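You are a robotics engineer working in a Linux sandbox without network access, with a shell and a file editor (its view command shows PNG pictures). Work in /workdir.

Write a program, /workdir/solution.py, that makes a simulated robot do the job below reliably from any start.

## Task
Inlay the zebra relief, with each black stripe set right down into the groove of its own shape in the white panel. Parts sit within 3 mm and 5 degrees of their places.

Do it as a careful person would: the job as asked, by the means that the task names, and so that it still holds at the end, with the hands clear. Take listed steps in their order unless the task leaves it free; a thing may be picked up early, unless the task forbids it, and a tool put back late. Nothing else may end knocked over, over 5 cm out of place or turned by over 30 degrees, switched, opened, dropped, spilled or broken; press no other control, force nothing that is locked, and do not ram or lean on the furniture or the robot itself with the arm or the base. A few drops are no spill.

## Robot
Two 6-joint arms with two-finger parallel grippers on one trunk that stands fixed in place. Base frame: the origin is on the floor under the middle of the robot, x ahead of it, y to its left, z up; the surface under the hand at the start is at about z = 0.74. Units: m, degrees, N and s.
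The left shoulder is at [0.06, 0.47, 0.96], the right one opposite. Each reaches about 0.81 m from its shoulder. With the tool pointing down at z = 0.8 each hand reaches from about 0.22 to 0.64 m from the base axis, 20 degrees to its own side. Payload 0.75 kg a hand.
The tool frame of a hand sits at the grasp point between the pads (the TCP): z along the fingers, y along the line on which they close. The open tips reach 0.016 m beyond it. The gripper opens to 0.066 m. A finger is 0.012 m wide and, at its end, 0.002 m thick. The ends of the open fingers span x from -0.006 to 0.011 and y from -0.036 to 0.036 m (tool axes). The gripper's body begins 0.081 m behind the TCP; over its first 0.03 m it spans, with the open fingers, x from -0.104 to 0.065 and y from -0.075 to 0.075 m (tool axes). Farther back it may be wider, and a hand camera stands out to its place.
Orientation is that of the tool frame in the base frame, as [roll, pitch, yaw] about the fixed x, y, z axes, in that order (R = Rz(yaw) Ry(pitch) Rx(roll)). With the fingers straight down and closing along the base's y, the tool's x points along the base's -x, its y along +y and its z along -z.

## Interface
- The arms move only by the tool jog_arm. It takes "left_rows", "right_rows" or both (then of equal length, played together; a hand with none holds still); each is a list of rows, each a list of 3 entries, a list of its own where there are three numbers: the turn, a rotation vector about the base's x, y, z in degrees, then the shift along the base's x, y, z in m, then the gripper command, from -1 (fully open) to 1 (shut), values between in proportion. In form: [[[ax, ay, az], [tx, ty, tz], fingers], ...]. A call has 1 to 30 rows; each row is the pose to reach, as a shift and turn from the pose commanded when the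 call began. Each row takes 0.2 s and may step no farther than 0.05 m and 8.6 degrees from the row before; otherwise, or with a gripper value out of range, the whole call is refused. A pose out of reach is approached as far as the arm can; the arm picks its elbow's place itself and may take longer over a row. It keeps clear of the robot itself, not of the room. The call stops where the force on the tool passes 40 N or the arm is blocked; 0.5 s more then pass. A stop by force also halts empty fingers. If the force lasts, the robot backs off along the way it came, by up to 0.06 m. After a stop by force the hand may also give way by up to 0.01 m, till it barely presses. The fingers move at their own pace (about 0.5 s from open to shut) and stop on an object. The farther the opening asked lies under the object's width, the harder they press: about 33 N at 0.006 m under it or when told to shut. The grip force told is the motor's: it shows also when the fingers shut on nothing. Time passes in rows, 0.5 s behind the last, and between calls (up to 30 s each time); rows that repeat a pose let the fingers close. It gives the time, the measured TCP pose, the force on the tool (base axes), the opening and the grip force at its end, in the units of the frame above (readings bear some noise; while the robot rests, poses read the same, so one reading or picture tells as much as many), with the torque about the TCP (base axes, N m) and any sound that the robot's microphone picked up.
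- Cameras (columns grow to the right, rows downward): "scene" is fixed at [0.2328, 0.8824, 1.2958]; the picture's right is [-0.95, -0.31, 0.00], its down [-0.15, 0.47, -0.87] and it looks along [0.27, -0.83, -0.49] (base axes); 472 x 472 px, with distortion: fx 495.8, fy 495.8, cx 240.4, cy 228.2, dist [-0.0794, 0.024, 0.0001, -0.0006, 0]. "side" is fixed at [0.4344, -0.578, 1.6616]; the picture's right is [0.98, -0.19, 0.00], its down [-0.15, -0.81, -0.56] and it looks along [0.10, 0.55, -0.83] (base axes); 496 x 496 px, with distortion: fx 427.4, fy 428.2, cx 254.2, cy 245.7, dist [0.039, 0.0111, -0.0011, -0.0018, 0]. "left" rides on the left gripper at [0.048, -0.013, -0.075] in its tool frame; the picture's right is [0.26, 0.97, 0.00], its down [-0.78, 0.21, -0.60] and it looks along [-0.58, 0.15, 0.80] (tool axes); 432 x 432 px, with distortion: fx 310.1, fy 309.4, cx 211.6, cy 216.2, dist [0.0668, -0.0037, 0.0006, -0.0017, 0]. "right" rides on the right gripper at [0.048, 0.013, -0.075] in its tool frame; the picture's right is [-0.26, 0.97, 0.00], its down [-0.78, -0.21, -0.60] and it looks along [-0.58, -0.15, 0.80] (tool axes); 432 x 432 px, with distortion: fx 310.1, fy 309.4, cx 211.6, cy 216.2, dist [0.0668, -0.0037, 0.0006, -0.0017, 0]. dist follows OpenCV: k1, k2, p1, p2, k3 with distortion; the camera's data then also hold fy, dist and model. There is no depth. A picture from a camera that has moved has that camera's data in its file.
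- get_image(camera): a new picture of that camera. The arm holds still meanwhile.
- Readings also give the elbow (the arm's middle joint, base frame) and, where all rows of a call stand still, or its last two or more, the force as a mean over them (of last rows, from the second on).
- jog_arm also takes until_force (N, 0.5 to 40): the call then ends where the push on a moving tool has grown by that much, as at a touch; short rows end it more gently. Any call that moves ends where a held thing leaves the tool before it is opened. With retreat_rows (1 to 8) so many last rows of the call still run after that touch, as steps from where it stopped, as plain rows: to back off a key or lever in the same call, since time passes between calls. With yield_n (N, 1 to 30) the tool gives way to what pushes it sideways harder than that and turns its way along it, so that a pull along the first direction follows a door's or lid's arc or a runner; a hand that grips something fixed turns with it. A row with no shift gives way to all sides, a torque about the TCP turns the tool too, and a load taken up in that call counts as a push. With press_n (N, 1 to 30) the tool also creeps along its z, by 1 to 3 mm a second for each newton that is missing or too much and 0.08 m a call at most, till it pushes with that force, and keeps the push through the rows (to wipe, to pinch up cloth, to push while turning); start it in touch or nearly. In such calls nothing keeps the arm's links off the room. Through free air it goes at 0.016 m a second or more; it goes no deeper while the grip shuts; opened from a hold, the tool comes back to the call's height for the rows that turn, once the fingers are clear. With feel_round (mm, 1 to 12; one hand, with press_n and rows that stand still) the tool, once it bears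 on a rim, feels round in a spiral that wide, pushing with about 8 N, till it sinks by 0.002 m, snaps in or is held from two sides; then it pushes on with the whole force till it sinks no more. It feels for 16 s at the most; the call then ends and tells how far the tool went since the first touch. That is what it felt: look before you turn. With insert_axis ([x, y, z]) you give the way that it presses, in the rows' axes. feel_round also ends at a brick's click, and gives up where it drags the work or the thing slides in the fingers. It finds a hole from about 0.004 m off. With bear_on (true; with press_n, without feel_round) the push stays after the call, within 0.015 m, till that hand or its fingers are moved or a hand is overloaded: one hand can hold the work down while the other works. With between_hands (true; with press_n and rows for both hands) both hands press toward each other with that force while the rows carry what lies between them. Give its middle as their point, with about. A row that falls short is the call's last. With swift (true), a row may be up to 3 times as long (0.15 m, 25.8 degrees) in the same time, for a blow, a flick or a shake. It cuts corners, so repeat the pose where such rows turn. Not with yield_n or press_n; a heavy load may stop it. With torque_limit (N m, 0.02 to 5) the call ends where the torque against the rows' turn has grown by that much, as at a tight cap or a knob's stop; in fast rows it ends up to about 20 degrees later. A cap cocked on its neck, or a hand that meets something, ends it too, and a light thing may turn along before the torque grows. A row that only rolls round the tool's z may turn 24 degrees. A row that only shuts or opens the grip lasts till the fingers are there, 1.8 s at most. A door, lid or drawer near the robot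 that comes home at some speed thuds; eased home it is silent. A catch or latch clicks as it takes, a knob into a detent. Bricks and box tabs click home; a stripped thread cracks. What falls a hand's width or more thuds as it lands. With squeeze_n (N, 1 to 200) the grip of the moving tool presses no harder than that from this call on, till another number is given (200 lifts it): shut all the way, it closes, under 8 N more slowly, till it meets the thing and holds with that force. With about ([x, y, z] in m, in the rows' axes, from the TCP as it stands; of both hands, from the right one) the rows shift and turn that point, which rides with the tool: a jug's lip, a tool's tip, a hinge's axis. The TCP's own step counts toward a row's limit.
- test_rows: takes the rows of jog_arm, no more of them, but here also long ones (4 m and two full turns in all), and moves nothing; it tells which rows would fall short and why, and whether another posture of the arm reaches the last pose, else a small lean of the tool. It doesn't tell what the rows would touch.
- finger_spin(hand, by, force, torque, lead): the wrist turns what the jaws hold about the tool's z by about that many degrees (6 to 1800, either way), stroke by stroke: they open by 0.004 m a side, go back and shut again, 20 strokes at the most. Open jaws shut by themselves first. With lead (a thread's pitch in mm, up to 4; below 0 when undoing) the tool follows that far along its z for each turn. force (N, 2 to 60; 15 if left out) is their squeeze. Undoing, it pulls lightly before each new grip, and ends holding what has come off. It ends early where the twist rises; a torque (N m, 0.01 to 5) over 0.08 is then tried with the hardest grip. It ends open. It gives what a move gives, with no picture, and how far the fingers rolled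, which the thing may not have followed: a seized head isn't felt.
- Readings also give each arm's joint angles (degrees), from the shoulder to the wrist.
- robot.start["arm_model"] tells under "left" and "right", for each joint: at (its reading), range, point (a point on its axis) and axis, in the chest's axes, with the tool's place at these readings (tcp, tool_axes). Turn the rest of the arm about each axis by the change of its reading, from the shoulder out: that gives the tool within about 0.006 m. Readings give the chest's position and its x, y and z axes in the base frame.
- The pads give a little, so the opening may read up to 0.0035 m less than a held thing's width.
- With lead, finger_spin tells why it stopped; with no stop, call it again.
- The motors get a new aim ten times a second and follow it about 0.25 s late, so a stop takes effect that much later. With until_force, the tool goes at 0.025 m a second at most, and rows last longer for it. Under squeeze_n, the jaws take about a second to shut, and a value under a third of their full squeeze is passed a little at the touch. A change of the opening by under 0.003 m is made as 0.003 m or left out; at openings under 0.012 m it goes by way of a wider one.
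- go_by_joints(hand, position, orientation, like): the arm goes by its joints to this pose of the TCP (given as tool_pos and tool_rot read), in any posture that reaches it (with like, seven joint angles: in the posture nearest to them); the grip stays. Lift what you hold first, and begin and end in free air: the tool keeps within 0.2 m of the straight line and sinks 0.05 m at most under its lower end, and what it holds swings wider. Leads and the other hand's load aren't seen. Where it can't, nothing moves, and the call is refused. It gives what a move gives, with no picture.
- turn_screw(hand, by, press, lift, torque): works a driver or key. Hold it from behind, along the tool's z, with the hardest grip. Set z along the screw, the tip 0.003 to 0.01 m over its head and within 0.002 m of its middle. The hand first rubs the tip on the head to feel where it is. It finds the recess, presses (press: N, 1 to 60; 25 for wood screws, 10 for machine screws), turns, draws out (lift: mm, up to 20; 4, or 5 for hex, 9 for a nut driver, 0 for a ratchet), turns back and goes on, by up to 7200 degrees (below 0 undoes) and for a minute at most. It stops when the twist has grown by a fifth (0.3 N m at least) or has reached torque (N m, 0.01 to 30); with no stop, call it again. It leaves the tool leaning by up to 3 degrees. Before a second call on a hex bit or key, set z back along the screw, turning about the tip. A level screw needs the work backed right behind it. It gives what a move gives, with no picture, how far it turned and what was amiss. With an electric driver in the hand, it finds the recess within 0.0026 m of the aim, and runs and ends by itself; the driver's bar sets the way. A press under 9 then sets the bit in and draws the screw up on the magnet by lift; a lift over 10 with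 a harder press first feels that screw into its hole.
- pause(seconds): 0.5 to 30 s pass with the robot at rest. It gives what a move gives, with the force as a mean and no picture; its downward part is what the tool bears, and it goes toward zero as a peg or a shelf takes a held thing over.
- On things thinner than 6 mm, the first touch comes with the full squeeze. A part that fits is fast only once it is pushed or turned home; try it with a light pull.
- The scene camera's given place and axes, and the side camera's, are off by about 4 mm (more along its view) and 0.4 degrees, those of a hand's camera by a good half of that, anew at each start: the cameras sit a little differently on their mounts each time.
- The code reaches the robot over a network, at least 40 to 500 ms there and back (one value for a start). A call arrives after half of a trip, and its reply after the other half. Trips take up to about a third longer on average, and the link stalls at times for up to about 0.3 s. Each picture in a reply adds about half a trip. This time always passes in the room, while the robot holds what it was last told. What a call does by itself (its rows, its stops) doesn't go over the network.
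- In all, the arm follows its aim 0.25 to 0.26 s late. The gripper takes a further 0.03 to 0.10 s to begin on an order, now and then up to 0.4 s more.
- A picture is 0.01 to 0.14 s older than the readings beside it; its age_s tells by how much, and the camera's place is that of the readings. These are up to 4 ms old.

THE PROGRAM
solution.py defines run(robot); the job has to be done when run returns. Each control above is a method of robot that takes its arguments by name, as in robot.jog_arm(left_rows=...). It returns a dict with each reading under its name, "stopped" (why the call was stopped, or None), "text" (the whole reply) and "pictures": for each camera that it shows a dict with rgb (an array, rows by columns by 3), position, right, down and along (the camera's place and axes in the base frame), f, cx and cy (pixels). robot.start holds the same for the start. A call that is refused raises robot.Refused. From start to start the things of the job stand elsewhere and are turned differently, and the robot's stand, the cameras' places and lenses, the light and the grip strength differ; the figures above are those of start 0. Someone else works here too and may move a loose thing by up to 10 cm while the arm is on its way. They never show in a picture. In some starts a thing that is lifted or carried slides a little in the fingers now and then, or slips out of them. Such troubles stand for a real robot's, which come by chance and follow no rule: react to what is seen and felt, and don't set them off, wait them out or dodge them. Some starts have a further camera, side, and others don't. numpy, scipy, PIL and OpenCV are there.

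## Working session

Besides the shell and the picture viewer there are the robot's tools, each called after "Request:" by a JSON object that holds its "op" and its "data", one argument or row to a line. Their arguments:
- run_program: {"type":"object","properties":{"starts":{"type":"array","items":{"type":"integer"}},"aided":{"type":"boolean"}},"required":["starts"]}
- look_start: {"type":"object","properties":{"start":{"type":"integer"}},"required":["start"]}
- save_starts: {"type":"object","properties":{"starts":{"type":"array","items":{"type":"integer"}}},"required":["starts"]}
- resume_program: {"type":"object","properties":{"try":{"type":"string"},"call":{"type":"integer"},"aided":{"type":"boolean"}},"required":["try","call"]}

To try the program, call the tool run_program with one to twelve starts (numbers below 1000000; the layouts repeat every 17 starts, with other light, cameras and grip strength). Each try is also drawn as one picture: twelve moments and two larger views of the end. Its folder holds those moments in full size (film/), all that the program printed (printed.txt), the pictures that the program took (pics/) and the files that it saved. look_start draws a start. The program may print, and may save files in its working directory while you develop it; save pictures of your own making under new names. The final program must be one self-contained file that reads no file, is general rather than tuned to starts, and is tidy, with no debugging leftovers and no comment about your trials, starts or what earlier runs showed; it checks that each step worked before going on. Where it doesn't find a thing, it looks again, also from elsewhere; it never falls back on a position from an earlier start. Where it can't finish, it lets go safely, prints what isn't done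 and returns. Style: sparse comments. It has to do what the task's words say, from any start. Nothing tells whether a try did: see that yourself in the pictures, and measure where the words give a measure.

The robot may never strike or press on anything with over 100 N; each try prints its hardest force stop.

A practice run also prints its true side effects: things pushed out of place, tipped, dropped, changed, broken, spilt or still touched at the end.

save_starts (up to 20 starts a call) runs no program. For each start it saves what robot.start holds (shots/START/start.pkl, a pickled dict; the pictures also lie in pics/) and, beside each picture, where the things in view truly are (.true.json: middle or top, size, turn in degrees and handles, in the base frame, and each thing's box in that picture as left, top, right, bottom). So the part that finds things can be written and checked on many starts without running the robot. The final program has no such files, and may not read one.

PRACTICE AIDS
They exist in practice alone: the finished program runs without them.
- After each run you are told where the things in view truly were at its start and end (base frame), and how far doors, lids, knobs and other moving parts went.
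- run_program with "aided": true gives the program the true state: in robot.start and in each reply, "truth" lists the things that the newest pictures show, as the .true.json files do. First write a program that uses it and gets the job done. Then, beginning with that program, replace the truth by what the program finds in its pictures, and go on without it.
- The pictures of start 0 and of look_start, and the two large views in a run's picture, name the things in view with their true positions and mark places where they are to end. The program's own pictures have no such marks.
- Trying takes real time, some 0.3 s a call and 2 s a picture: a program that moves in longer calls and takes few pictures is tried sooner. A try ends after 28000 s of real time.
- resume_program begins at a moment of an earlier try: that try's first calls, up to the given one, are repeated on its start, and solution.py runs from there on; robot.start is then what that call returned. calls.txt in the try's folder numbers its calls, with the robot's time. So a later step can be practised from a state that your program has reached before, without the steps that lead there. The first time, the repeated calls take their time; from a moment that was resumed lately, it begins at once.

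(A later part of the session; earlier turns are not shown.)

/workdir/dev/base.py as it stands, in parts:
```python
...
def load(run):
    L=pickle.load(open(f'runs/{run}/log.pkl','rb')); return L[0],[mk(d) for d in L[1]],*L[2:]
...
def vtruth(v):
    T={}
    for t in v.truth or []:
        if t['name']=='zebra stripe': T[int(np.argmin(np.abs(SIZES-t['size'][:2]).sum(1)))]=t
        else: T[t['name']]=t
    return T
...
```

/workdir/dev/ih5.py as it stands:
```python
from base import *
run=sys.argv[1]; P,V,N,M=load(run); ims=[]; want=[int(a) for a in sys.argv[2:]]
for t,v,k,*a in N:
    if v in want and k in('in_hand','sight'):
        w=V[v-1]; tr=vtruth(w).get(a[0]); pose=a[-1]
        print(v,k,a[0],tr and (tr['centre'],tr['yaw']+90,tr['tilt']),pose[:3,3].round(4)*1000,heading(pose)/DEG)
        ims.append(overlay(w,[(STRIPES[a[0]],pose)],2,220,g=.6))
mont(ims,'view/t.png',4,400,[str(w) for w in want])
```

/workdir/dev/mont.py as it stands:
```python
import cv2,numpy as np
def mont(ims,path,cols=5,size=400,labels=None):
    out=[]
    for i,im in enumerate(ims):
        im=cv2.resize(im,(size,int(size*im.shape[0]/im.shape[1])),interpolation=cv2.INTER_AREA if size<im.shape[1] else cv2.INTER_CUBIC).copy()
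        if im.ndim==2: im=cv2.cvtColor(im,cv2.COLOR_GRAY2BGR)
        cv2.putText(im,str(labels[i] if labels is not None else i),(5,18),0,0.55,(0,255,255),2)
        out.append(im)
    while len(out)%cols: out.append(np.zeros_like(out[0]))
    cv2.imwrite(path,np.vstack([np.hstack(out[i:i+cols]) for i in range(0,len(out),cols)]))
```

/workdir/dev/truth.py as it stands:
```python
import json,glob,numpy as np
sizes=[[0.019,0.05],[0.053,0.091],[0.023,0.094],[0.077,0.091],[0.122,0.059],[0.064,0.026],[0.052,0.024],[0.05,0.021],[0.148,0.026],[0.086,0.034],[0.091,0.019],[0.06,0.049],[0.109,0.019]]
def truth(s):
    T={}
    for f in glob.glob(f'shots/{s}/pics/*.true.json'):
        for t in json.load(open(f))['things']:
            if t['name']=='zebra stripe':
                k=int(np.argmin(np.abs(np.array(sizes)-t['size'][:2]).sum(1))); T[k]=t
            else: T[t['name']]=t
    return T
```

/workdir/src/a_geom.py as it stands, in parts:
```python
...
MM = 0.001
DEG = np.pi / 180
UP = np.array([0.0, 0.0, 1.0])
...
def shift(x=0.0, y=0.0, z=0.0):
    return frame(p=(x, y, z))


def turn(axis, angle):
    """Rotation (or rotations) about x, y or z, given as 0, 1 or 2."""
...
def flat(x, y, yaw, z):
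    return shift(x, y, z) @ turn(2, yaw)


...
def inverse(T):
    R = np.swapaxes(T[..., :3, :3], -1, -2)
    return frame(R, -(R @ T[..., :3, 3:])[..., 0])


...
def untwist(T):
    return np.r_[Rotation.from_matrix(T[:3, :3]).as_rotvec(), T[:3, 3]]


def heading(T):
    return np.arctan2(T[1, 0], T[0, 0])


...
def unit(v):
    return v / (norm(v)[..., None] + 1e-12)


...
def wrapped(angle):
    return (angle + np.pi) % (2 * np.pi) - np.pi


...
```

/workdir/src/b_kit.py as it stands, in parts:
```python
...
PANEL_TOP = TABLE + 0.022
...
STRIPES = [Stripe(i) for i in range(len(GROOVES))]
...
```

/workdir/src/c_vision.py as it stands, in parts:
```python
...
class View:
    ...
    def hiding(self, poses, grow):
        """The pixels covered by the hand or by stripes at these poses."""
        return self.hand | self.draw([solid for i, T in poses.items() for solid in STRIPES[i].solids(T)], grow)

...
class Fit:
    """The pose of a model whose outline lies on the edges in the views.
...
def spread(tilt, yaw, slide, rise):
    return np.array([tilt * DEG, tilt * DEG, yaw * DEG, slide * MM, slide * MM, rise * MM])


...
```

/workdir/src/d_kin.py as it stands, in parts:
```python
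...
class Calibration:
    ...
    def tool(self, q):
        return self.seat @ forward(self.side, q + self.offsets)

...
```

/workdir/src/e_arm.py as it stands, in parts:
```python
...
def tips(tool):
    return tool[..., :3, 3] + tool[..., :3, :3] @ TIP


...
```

```bash
cd /workdir; python dev/notes.py 015_start103 860 1130 hover,grasp | cut -c1-1500; echo; python dev/notes.py 015_start106 640 900 hover,grasp | cut -c1-1500
```

```text
 | v107 sight 5 q0.88 [2.4 -0.7 1.2 0.3] | shut 13.6/12.3 [-1.1 0.8 -1.3] | v108 track 5 n140 0.99 [0.0 -0.0 0.0 -0.1 0.1 0.3] | feel [4.7 -4.0 0.5] | in_hand 5 n13 0.25 q0.19 x5 [-0.0 0.1 0.8 0.8 0.7 -0.0] | v109 track 5 n83 0.92 [-0.1 -0.0 0.0 -0.2 -0.1 0.1] | tap [1.6 -0.5 5.6] r[0.4 0.6 0.0] F15 | tap [2.3 -2.0 4.9] r[0.0 0.7 0.0] F29 | tap [2.6 -3.1 5.2] r[0.5 0.9 0.2] F21 | v110 track 5 n129 0.98 [0.0 -0.1 0.0 -0.1 0.1 0.3] | feel [1.6 -1.0 0.8] | in_hand 5 n14 0.27 q0.21 x5 [-0.1 0.1 0.7 0.7 0.8 -0.0] | v111 track 5 n81 0.92 [-0.0 0.0 -0.1 0.0 -0.1 0.1] | tap [1.7 -1.2 5.3] r[0.6 0.7 0.2] F21 | tap [2.4 -2.1 5.1] r[0.4 0.7 0.1] F23 | tap [1.3 -1.5 4.6] r[0.3 0.7 -0.0] F20 | v112 track 5 n135 0.99 [0.0 -0.1 0.0 0.2 0.1 0.4] | feel [2.4 -0.4 0.8] | in_hand 5 n15 0.29 q0.22 x5 [-0.0 0.1 1.1 0.9 0.5 -0.0] | v113 track 5 n80 0.95 [-0.1 -0.0 -0.0 -0.1 -0.0 0.4] | tap [4.2 -2.8 5.4] r[0.7 0.8 0.2] F16 | tap [1.5 -1.1 4.8] r[0.2 0.4 0.0] F23 | tap [4.3 -2.0 5.2] r[0.4 0.7 0.1] F12 | v115 track 5 n508 0.98 [0.0 -0.0 -0.1 -0.0 0.1 0.1] | v115 seat 5 n75 0.58 q0.50 z 4.4 -0.8 xy 1.8
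1000s v115 trouble 5 stripe 5 doesn't sit in its groove
1000s v115 job 5 left cost 6.0 lean/tilt -30.0 0.0  | v116 sight 5 q0.63 [-1.9 0.6 2.3 -0.8] | shut 15.4/12.3 [1.8 1.4 -0.4]
1014s v116 trouble 5 the fingers didn't get hold of stripe 5
1032s v119 found 5:0.87(0.534,0.025,0.759,27)
1032s v119 job 5 left cost 6.3 lean/tilt 24.0 0.0  | v120 sight 5 q0.84 [0.2 -1.1 -1.7 0.9] | shut 13.3/12.3 [0.7 3.3 -2.6] | v121 track 5 n98 0.98 [-0.0 0.0 0.0 0.1 -0.1 -0.0] | feel [-0.8 -0.5 -1.7] | in_hand 5 n45 0.80 q0.63 x5 [-0.4 0.6 2.4 -0.5 2.8 -0.3] | v122 track 5 n70 1.00 [0.0 0.1 -0.0 0.0 0.1 -0.1] | tap [0.6 -1.8 2.1] r[-0.4 -0.6 0.4] F7 | tap [1.7 -0.4 2.6] r[-0.3 0.1 0.2] F25 | tap [0.6 -0.6 2.8] r[-0.3 -0.4 0.3] F16 | v123 track 5 n94 1.00 [0.0 0.0 0.0 0.0 -0.0 -0.1] | feel [-1.8 0.2 -2.4] | in_hand 5 n46 0.82 q0.66 x5 [-0.3 -0.1 0.1 -0.0 0.1 0.1] | v124 track 5 n75 1.00 [0.0 0.1 -0.1 -0.0 -0.3 -0.1] | tap [2.6 -2.9 3.0] r[-0.5 -0.8 0.2] F12 | tap [1.3 -0.6 2.7] r[-0.3 -0.3 -0.0] F21 | tap [0.7 -1.0 2.1] r[-0.5 -0.3 0.2] F10 | v125 track 5 n90 0.99 [-0.0 0.0 0.1 -0.1 0.2 0.1] | feel [-1.1 -0.7 -2.2] | in_hand 5 n47 0.84 q0.65 x5 [0.0 -0.1 -0.2 0.0 -0.0 0.0] | v126 track 5 n70 1.00 [-0.0 0.1 -0.0 -0.0 0.1 0.1] | tap [0.7 -0.2 2.8] r[-0.3 -0.3 0.1] F9

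 | tap [2.0 -0.7 3.9] r[-0.2 -0.3 -0.1] F18 | tap [0.4 -1.3 2.1] r[-0.2 -0.6 0.4] F10 | tap [0.2 -0.7 1.9] r[0.1 -0.3 0.4] F9 | v70 track 5 n212 0.96 [-0.0 -0.0 0.1 -0.1 0.6 -0.0] | v70 seat 5 n99 0.93 q0.86 z 0.1 -0.2 xy 0.6
675s v70 job 8 left cost 13.3 lean/tilt 24.0 8.0 rest (0.286,0.337,0.740,120) | v71 sight 8 q0.66 [0.3 -0.6 -0.1 0.0] | shut 15.0/14.5 [0.5 -1.8 0.5] | STOP None ["left hand out of reach, approached as far as the arm can: row 29 (row 29: the arm can't take that pose from this posture; short by 0.006 m and 8.0 degrees)"]
```

```bash
cd /workdir; python dev/ih5.py 015_start103 107 109 111 116 120 122 126
```

```text
107 sight 5 ([0.31, -0.107, 0.749], 33.0, 0) [ 311.2 -104.9  740.3] 32.39206745341644
109 in_hand 5 ([0.529, 0.022, 0.795], 9.0, 2) [532.6  23.6 785.9] 0.608695371308624
111 in_hand 5 ([0.527, 0.024, 0.791], 9.0, 2) [530.3  26.1 781.7] 0.4964592311523983
116 sight 5 ([0.532, 0.022, 0.771], 17.0, 0) [530.   26.5 758.5] -0.3842752313625014
120 sight 5 ([0.531, 0.023, 0.771], 28.0, 0) [534.   22.7 760.4] 27.062921581822984
122 in_hand 5 ([0.525, 0.027, 0.792], 6.0, 1) [528.5  26.9 780.5] 1.8271136812655309
126 in_hand 5 ([0.527, 0.026, 0.792], 3.0, 1) [530.9  25.9 781.1] -0.7210461675211551
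```

View /workdir/view/t.png

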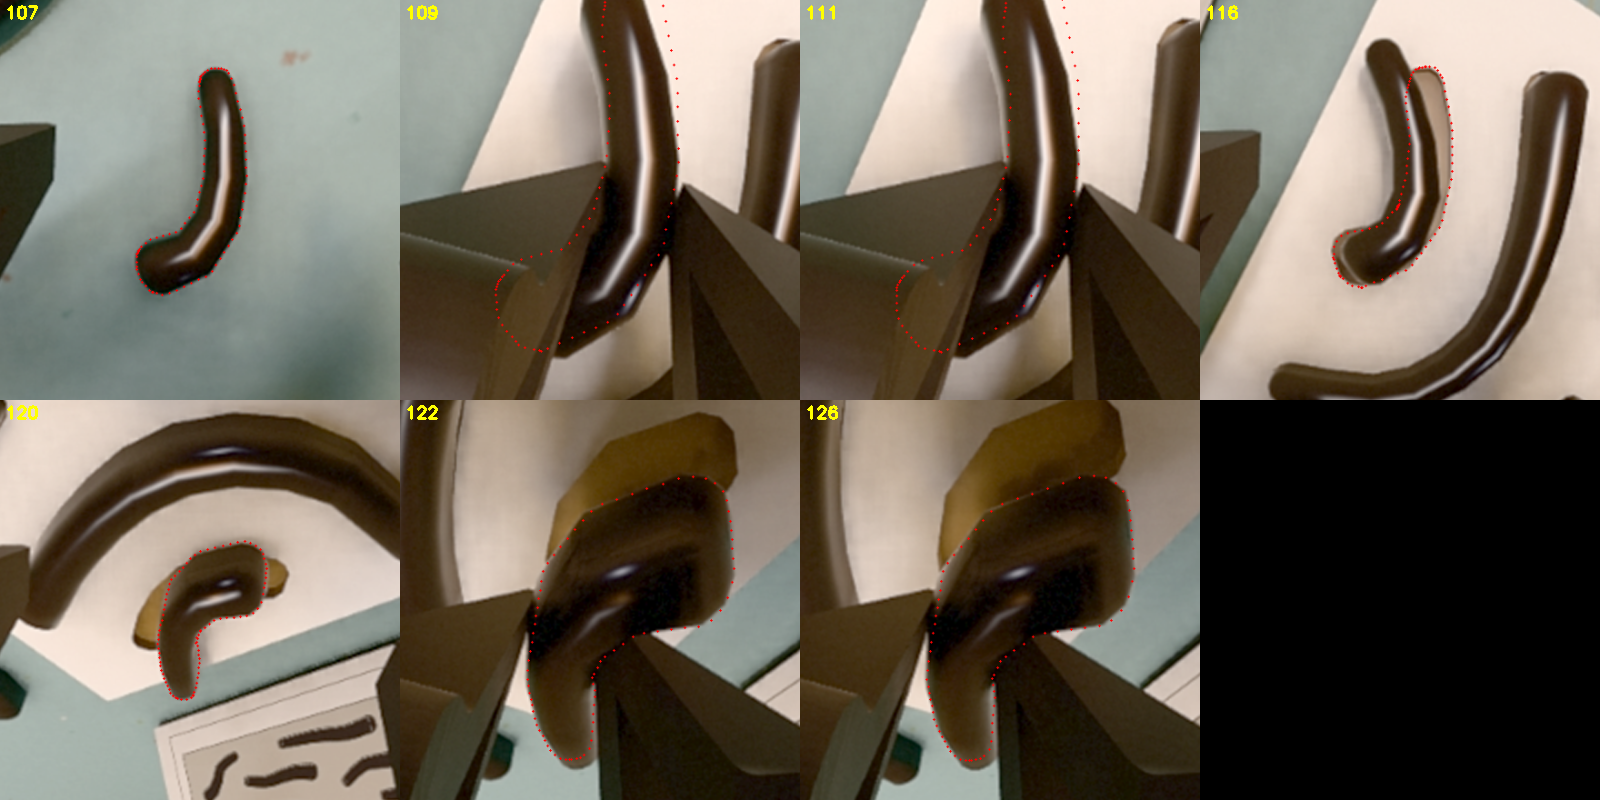

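```bash
cd /workdir; cat > dev/ih6.py <<'E'
from base import *
from itertools import product
def in_hand2(view,index,guess,hidden):
    reaches=np.array([3, 2, 1.5, 1, 0.7, 0.5]) * MM
    pivot,along=shift(*tips(view.tool)),unit(np.cross(UP, view.tool[:3, 1])); fits=[]
    for slide,yaw in sorted(product((0,-4,4,-8,8),(0,-4,4,-8,8,-12,12)),key=lambda c:np.hypot(*c)):
        start=shift(*slide*MM*along)@pivot@turn(2,yaw*DEG)@inverse(pivot)@guess
        f=Fit(STRIPES[index],[view],start,spread(1.5,3,2,0.5),reaches,hidden); f.c=(slide,yaw)
        f.merit=f.quality-0.004*np.hypot(slide,yaw)
        fits.append(f)
    return fits
for run in sys.argv[1:]:
    P,V,N,M=load(run); D=None
    for i,(t,v,k,*a) in enumerate(N):
        if k=='find_panel': panel=a[2]
        if k=='shut': shut=(a[1]-a[2])/MM
        if k=='job': lean=a[3][1]/DEG
        if k=='in_hand':
            w=V[v-1]; T=vtruth(w); idx=a[0]; guess=a[-2]
            gp=T.get('grooved panel')
            D=panel@inverse(flat(*gp['centre'][:2],0,PANEL_TOP))
            others={j:panel@STRIPES[j].seat for j in range(13) if j!=idx and j in T and abs(T[j]['centre'][2]-.766)<.001}
            t0=time.time(); fits=in_hand2(w,idx,guess,[w.hiding(others,1)]); dt=time.time()-t0
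            b=max(fits,key=lambda f:f.merit); f0=fits[0]
            taps=[]
            for n in N[i+1:]:
                if n[2]=='tap': taps.append(n[3][2]/MM)
                if n[2] in('in_hand','job'): break
            ty=wrapped((T[idx]['yaw']+90)*DEG-heading(b.pose))/DEG if idx in T else np.nan
            d=untwist(inverse(a[-1])@b.pose)/U; g=untwist(inverse(guess)@b.pose)/U
            print(f'{run[-3:]} v{v} s{idx} lean{lean:.0f} shut{shut:+.1f} old sh{a[2]:.2f} q{a[3]:.2f} | first sh{f0.share:.2f} q{f0.quality:.2f} | best {b.c} n{b.count} sh{b.share:.2f} q{b.quality:.2f} vs guess {g.round(1)[2:5]} vs old {d.round(1)[2:5]} trueyaw{ty:+.0f} taps',' '.join(f'{x:.1f}' for x in taps), f'{dt:.1f}s' if i<30 else '')
E
(python dev/ih6.py 015_start101 015_start103 015_start104 > /tmp/a.txt &  python dev/ih6.py 015_start106 015_start107 015_start108 > /tmp/b.txt; wait); cat /tmp/a.txt /tmp/b.txt | sed 's/  */ /g'
```

```text
101 v30 s1 lean0 shut-0.3 old sh0.90 q0.79 | first sh0.90 q0.79 | best (4, 0) n67 sh0.94 q0.87 vs guess [ 0.8 -1.2 0.6] vs old [ 0.3 -0.5 -0.5] trueyaw-0 taps 0.4 0.4s
101 v35 s0 lean-24 shut+0.2 old sh1.00 q0.74 | first sh1.00 q0.75 | best (0, 0) n58 sh1.00 q0.75 vs guess [ 0.6 -1.9 -0.3] vs old [ 0.1 -0. 0. ] trueyaw+0 taps 0.0 
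101 v40 s3 lean-24 shut-0.4 old sh0.99 q0.89 | first sh0.99 q0.89 | best (0, 0) n88 sh0.99 q0.89 vs guess [-0.7 0. -0.6] vs old [-0. -0. -0.] trueyaw+0 taps 0.3 
101 v45 s4 lean18 shut+0.0 old sh1.00 q0.87 | first sh1.00 q0.87 | best (0, 0) n49 sh1.00 q0.87 vs guess [0.3 0. 0.6] vs old [ 0. -0. 0.] trueyaw-0 taps -0.4 
101 v51 s2 lean30 shut+0.0 old sh0.82 q0.72 | first sh0.80 q0.71 | best (0, 0) n44 sh0.80 q0.71 vs guess [-1.1 -0.2 0.5] vs old [-0. -0. -0.] trueyaw+0 taps 1.4 
101 v56 s7 lean0 shut+0.4 old sh0.91 q0.69 | first sh0.91 q0.69 | best (0, 0) n40 sh0.91 q0.69 vs guess [-0.6 0. 0.8] vs old [-0. -0. 0.] trueyaw+0 taps 0.4 
101 v61 s6 lean-6 shut+0.4 old sh0.98 q0.85 | first sh0.98 q0.85 | best (0, 0) n44 sh0.98 q0.85 vs guess [-0.7 -0.3 0.5] vs old [-0. -0. 0.] trueyaw+1 taps 3.6 -0.4 
101 v66 s8 lean-6 shut+0.1 old sh1.00 q0.90 | first sh1.00 q0.90 | best (0, 0) n58 sh1.00 q0.90 vs guess [ 0. -0.6 0.5] vs old [-0. -0. 0.2] trueyaw+1 taps 2.7 2.0 1.0 
101 v71 s5 lean-24 shut+0.4 old sh0.98 q0.81 | first sh0.98 q0.80 | best (0, 0) n40 sh0.98 q0.80 vs guess [-0.5 -0.5 0.1] vs old [-0.1 -0. 0. ] trueyaw+1 taps -0.3 
101 v76 s9 lean0 shut+0.1 old sh0.94 q0.78 | first sh0.97 q0.81 | best (0, 0) n67 sh0.97 q0.81 vs guess [-2. 0.7 0.9] vs old [-0.1 0.1 0.2] trueyaw+1 taps 1.1 
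101 v81 s10 lean0 shut+0.3 old sh0.95 q0.80 | first sh0.95 q0.80 | best (0, 0) n56 sh0.95 q0.80 vs guess [0.4 0.8 1.4] vs old [0. 0. 0.1] trueyaw+1 taps 0.8 
101 v86 s10 lean-6 shut-0.2 old sh0.98 q0.89 | first sh0.98 q0.89 | best (0, 0) n61 sh0.98 q0.89 vs guess [0.7 0.2 1.9] vs old [0. 0. 0.] trueyaw+1 taps 2.1 2.2 1.7 
101 v91 s9 lean0 shut-0.1 old sh0.93 q0.77 | first sh0.92 q0.76 | best (0, 0) n65 sh0.92 q0.76 vs guess [-0.7 -0.1 -0.8] vs old [-0. 0. -0.] trueyaw-0 taps 0.5 
101 v96 s12 lean18 shut-0.2 old sh1.00 q0.85 | first sh1.00 q0.85 | best (0, 0) n45 sh1.00 q0.85 vs guess [0. 0.2 0.4] vs old [ 0. -0. 0.] trueyaw+0 taps 3.1 -0.4 
101 v101 s11 lean30 shut-0.1 old sh0.87 q0.67 | first sh0.90 q0.71 | best (4, 0) n32 sh0.94 q0.74 vs guess [ 0.3 -1.5 1.8] vs old [-0.7 -0.8 1.3] trueyaw+3 taps 4.6 2.0 4.8 
101 v103 s11 lean30 shut-0.1 old sh0.94 q0.74 | first sh0.94 q0.76 | best (0, 0) n31 sh0.94 q0.76 vs guess [-1.1 -0.3 -0.5] vs old [-0.3 -0.1 -0.1] trueyaw+3 taps 5.1 4.7 4.6 
101 v105 s11 lean30 shut-0.1 old sh0.94 q0.78 | first sh0.94 q0.78 | best (0, 0) n31 sh0.94 q0.78 vs guess [ 0. -0. 0.1] vs old [0. 0. 0.] trueyaw+3 taps 4.7 3.8 0.2 
103 v27 s0 lean0 shut+1.0 old sh0.69 q0.56 | first sh0.69 q0.56 | best (0, -8) n33 sh0.92 q0.76 vs guess [-7.8 0.4 0.6] vs old [-7.4 -0.2 1.8] trueyaw-0 taps 5.0 4.6 4.6 0.3s
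103 v29 s0 lean0 shut+1.0 old sh0.79 q0.64 | first sh0.79 q0.64 | best (0, -4) n35 sh0.92 q0.79 vs guess [-6.1 -0. 1.8] vs old [-5.4 0.1 1.5] trueyaw-1 taps 5.1 4.3 4.5 0.3s
103 v31 s0 lean0 shut+1.0 old sh0.71 q0.60 | first sh0.71 q0.60 | best (0, -4) n37 sh0.97 q0.81 vs guess [-5.4 -0. 1.5] vs old [-4.6 0. 1.3] trueyaw-1 taps 4.1 4.5 4.4 
103 v44 s1 lean0 shut-0.4 old sh0.96 q0.80 | first sh0.95 q0.80 | best (0, 0) n81 sh0.95 q0.80 vs guess [0.1 0. 0.1] vs old [0. 0. 0.] trueyaw+0 taps 0.5 
103 v57 s3 lean-6 shut-0.2 old sh1.00 q0.88 | first sh1.00 q0.88 | best (0, 0) n77 sh1.00 q0.88 vs guess [ 0.1 0.1 -0. ] vs old [ 0. 0. -0.] trueyaw+1 taps 0.4 
103 v66 s0 lean6 shut+1.3 old sh0.71 q0.56 | first sh0.70 q0.55 | best (0, -4) n38 sh0.83 q0.71 vs guess [-4.6 -0.8 0.3] vs old [-3.1 -1.5 0.1] trueyaw+1 taps 2.0 2.2 1.9 
103 v68 s0 lean6 shut+1.3 old sh0.71 q0.61 | first sh0.71 q0.59 | best (4, -4) n37 sh0.80 q0.67 vs guess [-3.6 -1.5 0.2] vs old [-3. -1.3 -0. ] trueyaw+2 taps 2.1 2.3 2.2 
103 v70 s0 lean6 shut+1.3 old sh0.73 q0.60 | first sh0.71 q0.60 | best (0, -4) n37 sh0.80 q0.69 vs guess [-3.2 -1.2 0. ] vs old [-2.6 -1.1 -0. ] trueyaw+2 taps 0.1 
103 v76 s2 lean-6 shut+0.2 old sh0.95 q0.80 | first sh0.95 q0.79 | best (0, 0) n76 sh0.95 q0.79 vs guess [-0.5 -0.2 0.2] vs old [-0. 0. 0.] trueyaw+0 taps 0.0 
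103 v81 s4 lean36 shut+0.3 old sh1.00 q0.78 | first sh0.46 q0.37 | best (0, -4) n46 sh0.94 q0.82 vs guess [-4.2 -0.3 -2. ] vs old [-1.6 0.9 -0.9] trueyaw+0 taps 3.8 3.4 4.4 
103 v83 s4 lean36 shut+0.3 old sh0.94 q0.71 | first sh0.88 q0.73 | best (0, 0) n44 sh0.88 q0.73 vs guess [-1. 1. -0.7] vs old [-1. 0.6 -0.6] trueyaw-0 taps 2.4 3.7 1.0 
103 v88 s7 lean-12 shut+0.6 old sh0.96 q0.86 | first sh0.96 q0.86 | best (0, 0) n50 sh0.96 q0.86 vs guess [-1.1 0.2 0.1] vs old [-0. 0. 0.] trueyaw+0 taps 0.3 
103 v93 s8 lean-6 shut-0.2 old sh1.00 q0.90 | first sh1.00 q0.90 | best (0, 0) n63 sh1.00 q0.90 vs guess [-0.3 0. 0.3] vs old [-0. 0. 0.1] trueyaw+1 taps 4.6 0.1 
103 v98 s6 lean-24 shut+0.8 old sh0.52 q0.41 | first sh0.79 q0.62 | best (0, 0) n37 sh0.79 q0.62 vs guess [-4.6 -0.6 0.6] vs old [-3.5 -1.2 -0.2] trueyaw+1 taps 1.4 
103 v103 s6 lean24 shut-0.4 old sh0.48 q0.36 | first sh0.67 q0.60 | best (-4, 0) n36 sh0.90 q0.69 vs guess [-1.7 1.3 -3.5] vs old [-2.1 0.9 -2.6] trueyaw+2 taps 0.1 
103 v109 s5 lean-24 shut+1.3 old sh0.25 q0.19 | first sh0.54 q0.40 | best (0, 12) n37 sh0.93 q0.74 vs guess [10.2 -0.5 0. ] vs old [ 9.4 -1.3 -0.6] trueyaw-1 taps 5.6 4.9 5.2 
103 v111 s5 lean-24 shut+1.3 old sh0.27 q0.21 | first sh0.53 q0.40 | best (0, 8) n33 sh0.87 q0.73 vs guess [ 9.1 -0.2 0. ] vs old [ 8.4 -0.9 -0.8] trueyaw+0 taps 5.3 5.1 4.6 
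103 v113 s5 lean-24 shut+1.3 old sh0.29 q0.22 | first sh0.49 q0.39 | best (0, 12) n36 sh0.97 q0.78 vs guess [10.2 -0.5 0. ] vs old [ 9.1 -1.4 -0.5] trueyaw-2 taps 5.4 4.8 5.2 
103 v122 s5 lean24 shut+1.0 old sh0.80 q0.63 | first sh0.88 q0.71 | best (0, 0) n21 sh0.88 q0.71 vs guess [ 3. -0.7 2.8] vs old [ 0.5 -0.2 0.1] trueyaw+4 taps 2.1 2.6 2.8 
103 v124 s5 lean24 shut+1.0 old sh0.82 q0.66 | first sh0.92 q0.69 | best (0, 0) n33 sh0.92 q0.69 vs guess [-0.1 -0.1 0.2] vs old [-0.2 -0.1 0.1] trueyaw+3 taps 3.0 2.7 2.1 
103 v126 s5 lean24 shut+1.0 old sh0.84 q0.65 | first sh0.94 q0.75 | best (0, 0) n34 sh0.94 q0.75 vs guess [-0. -0.2 0. ] vs old [ 0.1 -0.2 0. ] trueyaw+4 taps 2.8 2.4 2.5 
103 v131 s9 lean0 shut+0.1 old sh0.99 q0.86 | first sh0.99 q0.86 | best (0, 0) n66 sh0.99 q0.86 vs guess [-1.3 -0.1 0.6] vs old [-0. -0. 0.] trueyaw-0 taps 0.4 
103 v136 s11 lean-12 shut+0.0 old sh0.89 q0.74 | first sh0.89 q0.74 | best (4, 4) n53 sh1.00 q0.78 vs guess [ 2.3 0.6 -0.9] vs old [ 0.3 0.1 -0.1] trueyaw-0 taps -0.1 
103 v141 s11 lean-18 shut+0.2 old sh1.00 q0.89 | first sh1.00 q0.89 | best (0, 0) n51 sh1.00 q0.89 vs guess [-2.6 -0.1 -0.9] vs old [-0. -0. -0.] trueyaw+0 taps 0.6 
103 v146 s10 lean24 shut-0.2 old sh0.74 q0.58 | first sh0.75 q0.62 | best (0, 0) n45 sh0.75 q0.62 vs guess [-0.4 0. -0.6] vs old [-0.4 0.2 -0.1] trueyaw+1 taps 0.3 
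103 v152 s12 lean6 shut+0.2 old sh1.00 q0.92 | first sh1.00 q0.92 | best (0, 0) n81 sh1.00 q0.92 vs guess [-1.3 -0.2 0.1] vs old [-0. -0. -0.] trueyaw+1 taps 0.2 
104 v30 s1 lean0 shut-0.2 old sh0.94 q0.79 | first sh0.94 q0.80 | best (0, 0) n80 sh0.94 q0.80 vs guess [-0.2 0. 0.2] vs old [-0. 0. -0.] trueyaw+1 taps 4.3 0.1 0.4s
104 v35 s3 lean-12 shut+0.3 old sh0.99 q0.90 | first sh0.99 q0.90 | best (0, 0) n82 sh0.99 q0.90 vs guess [-0.3 -0.5 0. ] vs old [-0. -0. 0.] trueyaw-0 taps 5.2 4.8 0.0 
104 v40 s4 lean30 shut+0.4 old sh0.94 q0.77 | first sh0.92 q0.81 | best (0, 0) n45 sh0.92 q0.81 vs guess [-1.5 1.3 -1.1] vs old [-0.8 0.5 -0.5] trueyaw+0 taps 3.8 1.9 2.3 
104 v42 s4 lean30 shut+0.4 old sh0.90 q0.82 | first sh0.92 q0.84 | best (0, 0) n45 sh0.92 q0.84 vs guess [-0.2 0.7 -1.7] vs old [ 0.1 0. -0.3] trueyaw-0 taps -0.5 
104 v47 s0 lean-24 shut+0.1 old sh0.98 q0.87 | first sh1.00 q0.88 | best (0, 0) n60 sh1.00 q0.88 vs guess [ 0. 1.1 -0.1] vs old [0. 0. 0.] trueyaw-0 taps 0.9 
104 v53 s2 lean36 shut-0.6 old sh0.94 q0.76 | first sh0.94 q0.76 | best (0, 0) n48 sh0.94 q0.76 vs guess [-0.1 -0.3 -0.2] vs old [-0. -0. -0.] trueyaw-0 taps -0.2 
104 v58 s7 lean0 shut+0.6 old sh0.93 q0.77 | first sh0.93 q0.77 | best (0, -4) n41 sh0.95 q0.79 vs guess [ 0.1 0.1 -1.1] vs old [-0.2 -0. -0.1] trueyaw+0 taps -0.2 
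104 v63 s8 lean-12 shut-0.2 old sh1.00 q0.89 | first sh1.00 q0.88 | best (0, 0) n61 sh1.00 q0.88 vs guess [0.1 0.2 0.3] vs old [-0. -0. 0.1] trueyaw+0 taps 0.7 
104 v68 s5 lean-24 shut+1.0 old sh1.00 q0.87 | first sh1.00 q0.88 | best (0, 0) n41 sh1.00 q0.88 vs guess [ 2.1 -0.8 0.7] vs old [ 0. 0. -0.] trueyaw+1 taps 4.7 0.6 
104 v74 s6 lean-6 shut+0.4 old sh0.91 q0.77 | first sh0.91 q0.77 | best (0, 0) n41 sh0.91 q0.77 vs guess [ 0.2 -0.6 0.8] vs old [-0. -0. 0.] trueyaw+0 taps 0.3 
104 v79 s10 lean12 shut-0.2 old sh0.94 q0.77 | first sh0.94 q0.77 | best (-4, 0) n62 sh0.94 q0.79 vs guess [0.4 0.4 0.2] vs old [-0. 0. 0.2] trueyaw+0 taps 4.0 3.8 3.4 
104 v81 s10 lean12 shut-0.2 old sh0.94 q0.78 | first sh0.95 q0.79 | best (0, 0) n60 sh0.95 q0.79 vs guess [ 0.2 -0. -0.8] vs old [-0. -0. -0.1] trueyaw-0 taps 4.6 0.5 
104 v86 s9 lean0 shut+0.0 old sh0.96 q0.81 | first sh0.98 q0.82 | best (0, 0) n65 sh0.98 q0.82 vs guess [-0.6 -0. 0.8] vs old [-0. 0. 0.] trueyaw-0 taps 0.5 
104 v91 s12 lean18 shut-0.2 old sh0.98 q0.84 | first sh0.98 q0.84 | best (0, 0) n54 sh0.98 q0.84 vs guess [-0.3 0.7 -0.5] vs old [-0. 0. -0.1] trueyaw+0 taps 0.3 
104 v96 s11 lean-24 shut-0.0 old sh0.84 q0.73 | first sh0.86 q0.74 | best (0, 0) n66 sh0.86 q0.74 vs guess [-1. 1.1 -1.7] vs old [-0.1 0. -0. ] trueyaw+1 taps 0.8 Traceback (most recent call last):
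  File "/workdir/dev/ih6.py", line 21, in <module>
    D=panel@inverse(flat(*gp['centre'][:2],0,PANEL_TOP))
      ^^^^^
NameError: name 'panel' is not defined. Did you mean: 'Panel'?
```

```bash
cd /workdir; grep -l "feel_round" dev/*.py runs/*/calls.txt 2>/dev/null; grep -l "press_n" dev/*.py runs/*/calls.txt 2>/dev/null; ls runs/015_start103 | head; head -c 1500 runs/015_start103/calls.txt; cat dev/tp1.py; cat dev/x5.py | head -60
```

```text
dev/x4.py
dev/x4.py
calls.txt
film
film.png
log.pkl
pics
printed.txt
solution.py
1 3.8 s jog_arm
2 6.2 s jog_arm
3 6.3 s get_image
4 11.1 s jog_arm
5 11.2 s get_image
6 14.7 s jog_arm
7 14.8 s get_image
8 17.3 s jog_arm
9 17.4 s get_image
10 20.5 s jog_arm
11 20.6 s get_image
12 22.9 s jog_arm
13 23.0 s get_image
14 26.1 s jog_arm
15 26.1 s get_image
16 28.7 s jog_arm
17 28.7 s get_image
18 31.0 s jog_arm
19 31.1 s get_image
20 34.0 s jog_arm
21 34.1 s get_image
22 35.6 s jog_arm
23 35.6 s get_image
24 37.5 s jog_arm
25 37.6 s get_image
26 41.3 s jog_arm
27 44.7 s jog_arm
28 44.8 s get_image
29 49.4 s jog_arm
30 49.5 s get_image
31 52.8 s jog_arm
32 52.8 s get_image
33 55.4 s jog_arm
34 55.5 s get_image
35 58.6 s jog_arm
36 58.7 s get_image
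37 61.0 s jog_arm
38 61.1 s get_image
39 64.3 s jog_arm
40 64.4 s get_image
41 66.8 s jog_arm
42 66.9 s get_image
43 69.2 s jog_arm
44 69.3 s get_image
45 72.1 s jog_arm
46 72.2 s get_image
47 73.7 s jog_arm
48 73.7 s get_image
49 75.6 s jog_arm
50 75.7 s get_image
51 89.8 s jog_arm
52 92.4 s jog_arm
53 92.5 s get_image
54 94.0 s jog_arm
55 95.2 s jog_arm
56 96.8 s jog_arm
57 97.8 s jog_arm
58 99.4 s jog_arm
59 106.0 s jog_arm
60 107.4 s jog_arm
61 107.4 s get_image
62 109.1 s jog_arm
63 111.3 s jog_arm
64 112.7 s jog_arm
65 113.9 s jog_arm
66 114.0 s get_image
67 115.5 s jog_arm
68 116.7 s jog_arm
69 117.7 s jog_arm
70 119.1 s jog_arm
71 120.3 s jog_arm
72 121.5 s jog_arm
73 122.5 s jog_arm
74 123.5 s jog_arm
75 125.1 s jog_arm
76 126.2 s jog_arm
77 127.2 s jog_arm
78 128.2 s jog_arm
79 129.2 s jog_arm
80 130.6 s jog_from base import *
for run in sys.argv[1:]:
    P,V,N,M=load(run); h=[]; first=True
    for t,v,k,*a in N:
        if k=='job': idx,side=a[:2]; sh=shoulder(side); d=unit(((P@STRIPES[idx].seat)[:3,3]-sh-[.12*(run[-1]=='0'),0,0])*[1,1,0]); R=np.array([d,np.cross(UP,d),UP])
        if k=='hover': h.append(R@a[0]/MM); first=True
        if k=='tap' and first:
            print(idx,side[0],' '.join('[%.1f %.1f %.1f]'%tuple(x) for x in h),'->','[%.1f %.1f %.1f]'%tuple(R@a[0]/MM)); h=[]; first=False

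# Ways to look for the left arm, mirrored for the right one: distance, yaw, lean and tilt.
PANEL_LOOKS = [(0.33, -50, -15, 0), (0.22, 70, -15, 12), (0.22, -10, -10, -12), (0.20, -45, 25, 0),
               (0.25, -100, -20, 10), (0.25, -140, -5, 0)]
TABLE_LOOKS = [(0.25, 0.20, 0.33, -75, -30), (0.20, 0.36, 0.36, -75, -20), (0.34, 0.47, 0.33, -105, -20),
               (0.75, 0.46, 0.36, -90, -25), (0.62, 0.37, 0.36, -90, -20), (0.56, 0.30, 0.36, -90, -30)]
def level(T,z): return flat(*T[:2,3],heading(T),z)
def run(robot):
    A={k:Arm(robot,k) for k in SIGN}
    fits=[find_panel(View(robot.start['pictures'][c]),np.arange(-180,180,4)*DEG) for c in ('scene','side') if c in robot.start['pictures']]
    P=level(max(fits,key=lambda f:f.count).pose,PANEL_TOP); print(P)
    for a in A.values(): a.fence=P[0,3]+.125
    for side,other in (('left','right'),('right','left')):
        A[other].park(); a=A[side]; s=-SIGN[side]; S=[]
        for d,yaw,lean,tilt in PANEL_LOOKS:
            T=a.watch(P[:3,3]+[-.03,.04*s,0],d,s*yaw*DEG,lean*DEG,s*tilt*DEG); a.travel(T); v=a.look()
            f=track_panel(v,P,rough=True); how='t'
            if not f.good: f=find_panel(v,heading(P)+np.arange(-9,10,3)*DEG); how='s'
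            if f.good: S.append((v.q,P@inverse(f.pose)@v.pose)); w=a.model.learn(S)/MM
            print(side,how,f.count,round(f.share,2),round(w,2),a.reply['time_s'],(tips(a.tool)-tips(T))/MM,a.q/DEG)
        print(a.model.values/np.r_[[DEG]*9,[MM]*3,[DEG]*3,[MM]*3])
        for x,y,d,yaw,lean in TABLE_LOOKS:
            T=a.watch(np.array([x,s*y,TABLE]),d,s*yaw*DEG,lean*DEG); a.travel(T); v=a.look()
            print(side,a.reply['time_s'],(tips(a.tool)-tips(T))/MM,a.q/DEG)
    for v in VIEWS: A[v.side].place(v); v.rgb=v.rgb.astype(np.uint8)
    pickle.dump((P,[v.__dict__ for v in VIEWS],{k:a.model.values for k,a in A.items()}),open('log.pkl','wb'))
```

```bash
cd /workdir; cat dev/x4.py | cut -c1-220; for r in 101 103 104 106 107 108; do python dev/tp1.py 015_start$r; done | awk '{print}' | shuf -n 45 --random-source=solution.py
```

```text
exec_=None
def calibrate(arm,P):
    s=SIGN[arm.side]; S=[]; V=[]
    for r,az,z,yaw,lean,tilt in [(.33,50,.95,0,-15,0),(.47,40,.86,-60,-20,10),(.52,60,.84,50,-10,-12),(.52,30,.86,-110,-5,0),(.6,45,.82,0,25,0),(.55,50,.84,120,-15,12)]:
        p=shoulder(arm.side)+r*np.array([np.cos(az*DEG),s*np.sin(az*DEG),0]); p[2]=z
        T=downward(p,s*(az-yaw)*DEG,lean*DEG,s*tilt*DEG)
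        if not arm.reaches(T): print('skip',arm.model.joints(T)/DEG); continue
        arm.go(T); v=arm.look()
        f=track_panel(v,P,rough=True)
        if not f.good: f=max((track_panel(v,g,rough=True) for g in panel_guesses(v,np.arange(-9,10,3)*DEG)),key=lambda f:f.count)
        if f.good:
            S.append((v.q,P@inverse(f.pose)@v.pose)); w=arm.model.learn(S)/MM
    print(w,arm.model.values/np.r_[[DEG]*9,[MM]*3,[DEG]*3,[MM]*3])
U=np.array([DEG]*3+[MM]*3)
def err(arm,T): return np.r_[Rotation.from_matrix(arm.tool[:3,:3]@T[:3,:3].T).as_rotvec()/DEG,(arm.tool-T)[:3,3]/MM]
SIZES=[[0.019,0.05],[0.053,0.091],[0.023,0.094],[0.077,0.091],[0.122,0.059],[0.064,0.026],[0.052,0.024],[0.05,0.021],[0.148,0.026],[0.086,0.034],[0.091,0.019],[0.06,0.049],[0.109,0.019]]
def truth(reply):
    T={}
    for t in reply['truth']:
        if t['name']=='zebra stripe':
            k=int(np.argmin(np.abs(np.array(SIZES)-t['size'][:2]).sum(1)))
            T[k]=flat(*t['centre'][:2],(t['yaw']+90)*DEG,TABLE)@shift(*-(GROOVES[k].max(0)+GROOVES[k].min(0))/2)@shift(*STRIPES[k].centre)
    return T
def grasps(k):
    line=STRIPES[k].line[2:-2]; mid=(line[1:]+line[:-1])/2; d=line[1:]-line[:-1]
    for m,e in zip(mid,d):
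        for flip in (0,1):
            for lean in range(-30,41,5):
                yield norm(m)/.01+abs(lean)/5, downward(m+[0,0,.007+.005*abs(np.sin(lean*DEG))],np.arctan2(e[1],e[0])+flip*np.pi,lean*DEG)@shift(-.0023,0,-.016)
def snap(a,tag,k):
    v=a.look(); LOG.append((tag,k,v.__dict__)); return v
def dither_path(n=24):
    t=np.arange(1,n+1)/n; ph=t*2*np.pi*3; r=np.minimum(1+2.5*t,3*(1-t)/.15+0)*MM
    return np.c_[r*np.cos(ph),r*np.sin(ph),r/MM*.5*DEG*np.sin(ph*1.6)]
def run(robot):
    P=shift(*[t['centre'] for t in robot.start['truth'] if 'panel' in t['name']][0])@shift(z=.011); X=truth(robot.start)
    A={k:Arm(robot,k) for k in SIGN}; park=lambda k:downward([.28,-.42*SIGN[k],1.0],0)
    A['right'].go(park('right')); a=A['left']; calibrate(a,P); done={}; rng=np.random.default_rng(1)
    for k in (7,1,8):
        seat=P@STRIPES[k].seat
        G=[(c+3*norm(((seat@g@shift(.04))-P)[:2,3]/PANEL_HALF),g) for c,g in grasps(k) if a.reaches(X[k]@g) and a.reaches(seat@g) and a.reaches(shift(z=.04)@seat@g)]
        if not G: print('no grasp',k); continue
        c,g=min(G,key=lambda g:g[0]); print('grasp',c,g[:3,3]/MM,np.arccos(-g[2,2])/DEG)
        a.go(shift(z=.02)@a.tool); a.grip=-1; a.go(shift(z=.04)@X[k]@g); v=snap(a,'hover',k)
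        f=Fit(STRIPES[k],[v],X[k],spread(.3,3,3,.5),np.array([3,2,1.5,1,.7])*MM); print(k,'hover',f.count,f.share,untwist(inverse(X[k])@f.pose)/U); x=f.pose
        a.set_opening(.034); a.go(shift(z=.015)@x@g,15*MM); a.go(x@g,6*MM); print(' at',err(a,x@g))
        a.set_opening(0); print(' closed',err(a,x@g),a.opening,a.reply['left_gripper_force']); held=inverse(g)
        held=held@shift((inverse(a.tool@held)@x)[0,3]*0)
        h=inverse(a.tool)@x; h[1,3]=held[1,3]; held=h
        a.go(shift(z=.055)@a.tool,15*MM)
        for trial in range(18):
            mode=trial%3
            if mode==0: an=rng.uniform(0,6.28); off=flat(.002*np.cos(an),.002*np.sin(an),rng.normal()*.7*DEG,0)
            a.go(shift(z=.025)@seat@inverse(held),20*MM); v=snap(a,'over',k)
            f=Fit(STRIPES[k],[v],v.tool@held,spread(1,2,1,.5),np.array([3,2,1.5,1,.7])*MM); h2=inverse(v.tool)@f.pose
            hid=v.hand|v.draw(np.vstack([STRIPES[j].solids(p) for j,p in {**done,k:f.pose}.items()]),2)
            fp=track_panel(v,P,hid); print('   hand',f.count,round(f.share,2),untwist(inverse(held)@h2)/U,'panel',fp.count,round(fp.share,2),untwist(inverse(seat)@fp.pose@STRIPES[k].seat)/U)
            if trial==0: held=h2
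            if fp.good: P=flat(*fp.pose[:2,3],heading(fp.pose),PANEL_TOP); s2=fp.pose@STRIPES[k].seat; seat=flat(*s2[:2,3],heading(s2),PANEL_TOP-DEPTH); P=seat@inverse(STRIPES[k].seat)
            T=seat@off@inverse(held); E=lambda:untwist(inverse(seat)@a.tool@held)/U
            a.go(shift(z=.008)@T,5*MM); e0=E(); t0=a.reply['time_s']
            if mode==2:
                r=robot.jog_arm(left_rows=[[[0,0,0],[0,0,0],1.0]]*2,press_n=6,feel_round=4,insert_axis=[0,0,-1]); a.read(r); a.aim=a.q+sag(a.q); print('     ',r['stopped'],r['text'].split('\n')[0][:300]); e1=e0
                if trial==2: print(r['text'])
            else:
                a.go(shift(z=-.002)@T,3*MM,True); e1=E()
                if mode==0:
                    path=a.model.joints(np.array([seat@off@flat(x,y,w,-.002)@inverse(held) for x,y,w in dither_path()])); q=a.q; a.q=path[-1]; a.aim0=a.aim
                    aims=a.aims_for(path); a.q=q; a.send(aims,True)
                else:
                    S=a.tool@held; use=[0,3,4,5]
                    J=np.array([untwist(inverse(S)@a.model.tool(a.q+1e-4*np.eye(6)[j])@held)/1e-4 for j in use]).T*np.array([.02,.02,.1,1,1,.3])[:,None]
                    dq=np.zeros((24,6)); dq[:,use]=np.linalg.lstsq(J,np.array([[0,0,w*.1,x,y,0] for x,y,w in dither_path()]).T,rcond=None)[0].T
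                    lead=np.clip(np.diff(dq,axis=0,prepend=0*dq[:1])/(.05*DEG),-1,1)*a.LAG; base=a.aim.copy(); base[use]=(a.model.joints(T)+sag(a.q))[use]
                    a.send(list(base+dq+lead),True)
            print(k,mode,'pre',e0[2:],'touch',e1[2:],'end',E(),a.reply['left_wrist_force'],round(a.reply['time_s']-t0,1),'OK' if E()[5]<2 else 'FAIL')
            if trial<17: a.go(shift(z=.012)@a.tool,5*MM)
        snap(a,'down',k)
        a.set_opening(a.opening+.008); a.go(shift(z=.04)@a.tool,8*MM); a.set_opening(.066); snap(a,'after',k); done[k]=seat
    pickle.dump((P,LOG),open('log.pkl','wb'))
5 l [-1.3 1.2 7.7] [0.7 -0.4 8.5] [0.6 -2.4 8.6] -> [2.1 0.3 5.3]
6 r [0.1 -1.4 10.3] [-0.8 -1.0 7.8] [-0.8 0.5 5.3] -> [2.3 -0.1 1.4]
3 l [-0.7 -0.1 10.3] -> [1.7 -0.0 0.3]
8 l [0.7 -0.0 13.0] -> [2.7 -0.7 4.9]
6 r [-0.1 -0.7 9.3] [0.3 0.2 9.1] -> [0.9 0.2 3.6]
10 r [2.1 -0.1 12.9] [-0.4 0.5 9.3] -> [2.1 0.0 3.4]
1 l [0.6 -0.3 10.1] -> [2.4 -0.1 4.3]
11 r [-0.4 -1.1 8.4] [-0.3 -0.3 8.1] -> [0.2 -0.3 3.8]
11 r [3.3 1.9 11.8] [0.7 2.3 9.4] [-1.3 -0.2 5.6] -> [0.5 -1.1 -0.1]
10 r [-1.6 0.0 9.4] [0.4 0.2 7.7] -> [0.7 -0.4 4.6]
10 l [-1.4 -0.3 10.0] [-0.7 -0.9 7.5] [-0.6 1.3 7.6] -> [1.4 0.0 0.8]
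0 l [-1.2 -1.2 8.4] [-1.3 -1.1 8.0] [-0.8 -0.1 7.1] -> [0.9 -0.2 2.1]
4 r [0.8 0.2 10.9] [4.4 -0.0 16.9] [-0.7 -0.0 4.9] -> [-0.4 0.4 3.8]
9 l [-0.2 -0.5 9.0] -> [1.5 -0.4 1.1]
8 l [-0.7 0.1 8.9] -> [0.8 0.2 0.7]
4 r [0.2 0.6 11.0] -> [0.9 0.8 2.4]
4 r [-0.9 -2.0 9.8] [-2.3 -1.0 6.0] [0.6 0.1 8.4] -> [3.0 0.0 4.4]
12 r [1.7 -0.2 12.4] [1.6 -0.7 9.4] [-0.4 0.9 8.1] -> [1.1 0.5 3.1]
12 r [0.0 -0.8 11.1] [1.6 -0.1 11.3] [0.9 -0.6 8.5] -> [1.2 0.1 1.0]
3 l [0.1 -0.1 10.0] -> [3.0 -1.0 5.2]
2 l [-0.6 0.9 9.8] [0.4 0.5 9.4] -> [1.0 -0.2 -0.2]
0 l [-1.9 0.8 7.8] [0.3 -0.9 8.0] [0.4 -0.9 8.0] -> [-0.4 0.9 2.0]
8 l [2.3 -0.3 13.5] [-0.3 -0.6 7.5] -> [-0.4 -0.0 0.1]
11 r [-0.5 1.4 9.4] [-1.2 -0.8 6.8] [1.2 0.8 11.1] -> [-0.1 -0.3 0.2]
10 l [2.2 -0.2 12.0] [-2.8 -1.0 6.9] [-1.8 0.6 6.9] -> [0.6 0.3 1.7]
5 l [-1.7 -0.8 8.6] [0.0 0.2 7.5] -> [1.5 0.8 5.6]
0 l [1.3 0.5 10.1] [3.4 0.9 13.9] [-0.9 0.3 6.0] -> [0.1 -0.6 0.0]
11 r [0.5 -0.2 10.4] -> [3.3 1.2 5.1]
1 l [-0.3 0.5 10.2] -> [0.1 -0.0 0.1]
10 l [-2.1 0.9 7.2] [2.6 -1.2 11.6] [-0.9 -1.0 6.1] -> [1.2 -0.5 2.1]
5 l [0.3 0.2 10.8] -> [1.4 0.4 2.7]
4 r [0.3 0.0 10.0] -> [0.4 -0.4 -0.5]
4 r [-2.4 -0.4 8.4] [0.0 -0.8 9.9] [0.3 1.2 10.4] -> [1.6 0.7 1.0]
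5 l [-1.8 -0.8 6.5] [-1.7 -0.4 5.6] [0.4 -0.8 10.0] -> [4.9 0.8 5.4]
7 l [-1.6 0.5 9.6] [0.3 0.8 9.7] [-0.2 1.0 7.5] -> [0.9 -0.4 0.3]
4 r [-1.2 -0.5 7.6] [0.1 0.8 11.0] [0.8 -0.2 8.4] -> [0.1 -0.5 -0.4]
4 r [-0.1 1.4 10.8] [1.7 0.5 9.9] [1.6 0.8 9.7] -> [2.5 0.6 3.8]
3 l [0.1 0.4 9.7] -> [1.5 0.2 1.0]
3 l [-2.3 0.1 8.8] [-1.8 0.0 9.1] [0.6 -0.3 6.7] -> [1.2 -0.4 4.8]
9 l [0.3 -0.7 11.0] [-1.2 -0.9 7.7] [-0.2 0.2 8.3] -> [-0.4 0.2 0.4]
9 l [3.1 -0.2 10.9] [3.9 -0.6 10.8] [0.7 -0.0 7.9] -> [1.7 0.1 5.0]
3 l [-1.2 0.6 9.1] [3.8 -1.2 13.2] [1.2 -0.2 7.9] -> [0.3 0.8 0.0]
5 l [-1.9 0.6 9.5] [-2.9 0.2 5.1] [-3.5 0.1 5.6] -> [1.9 0.2 4.8]
2 l [1.8 -1.4 12.4] [2.1 -2.0 9.7] [-0.8 0.9 6.4] -> [1.1 -0.0 1.4]
11 r [2.6 -0.9 13.5] [-1.0 0.9 7.5] [-2.5 1.2 6.5] -> [0.8 0.1 0.6]
```

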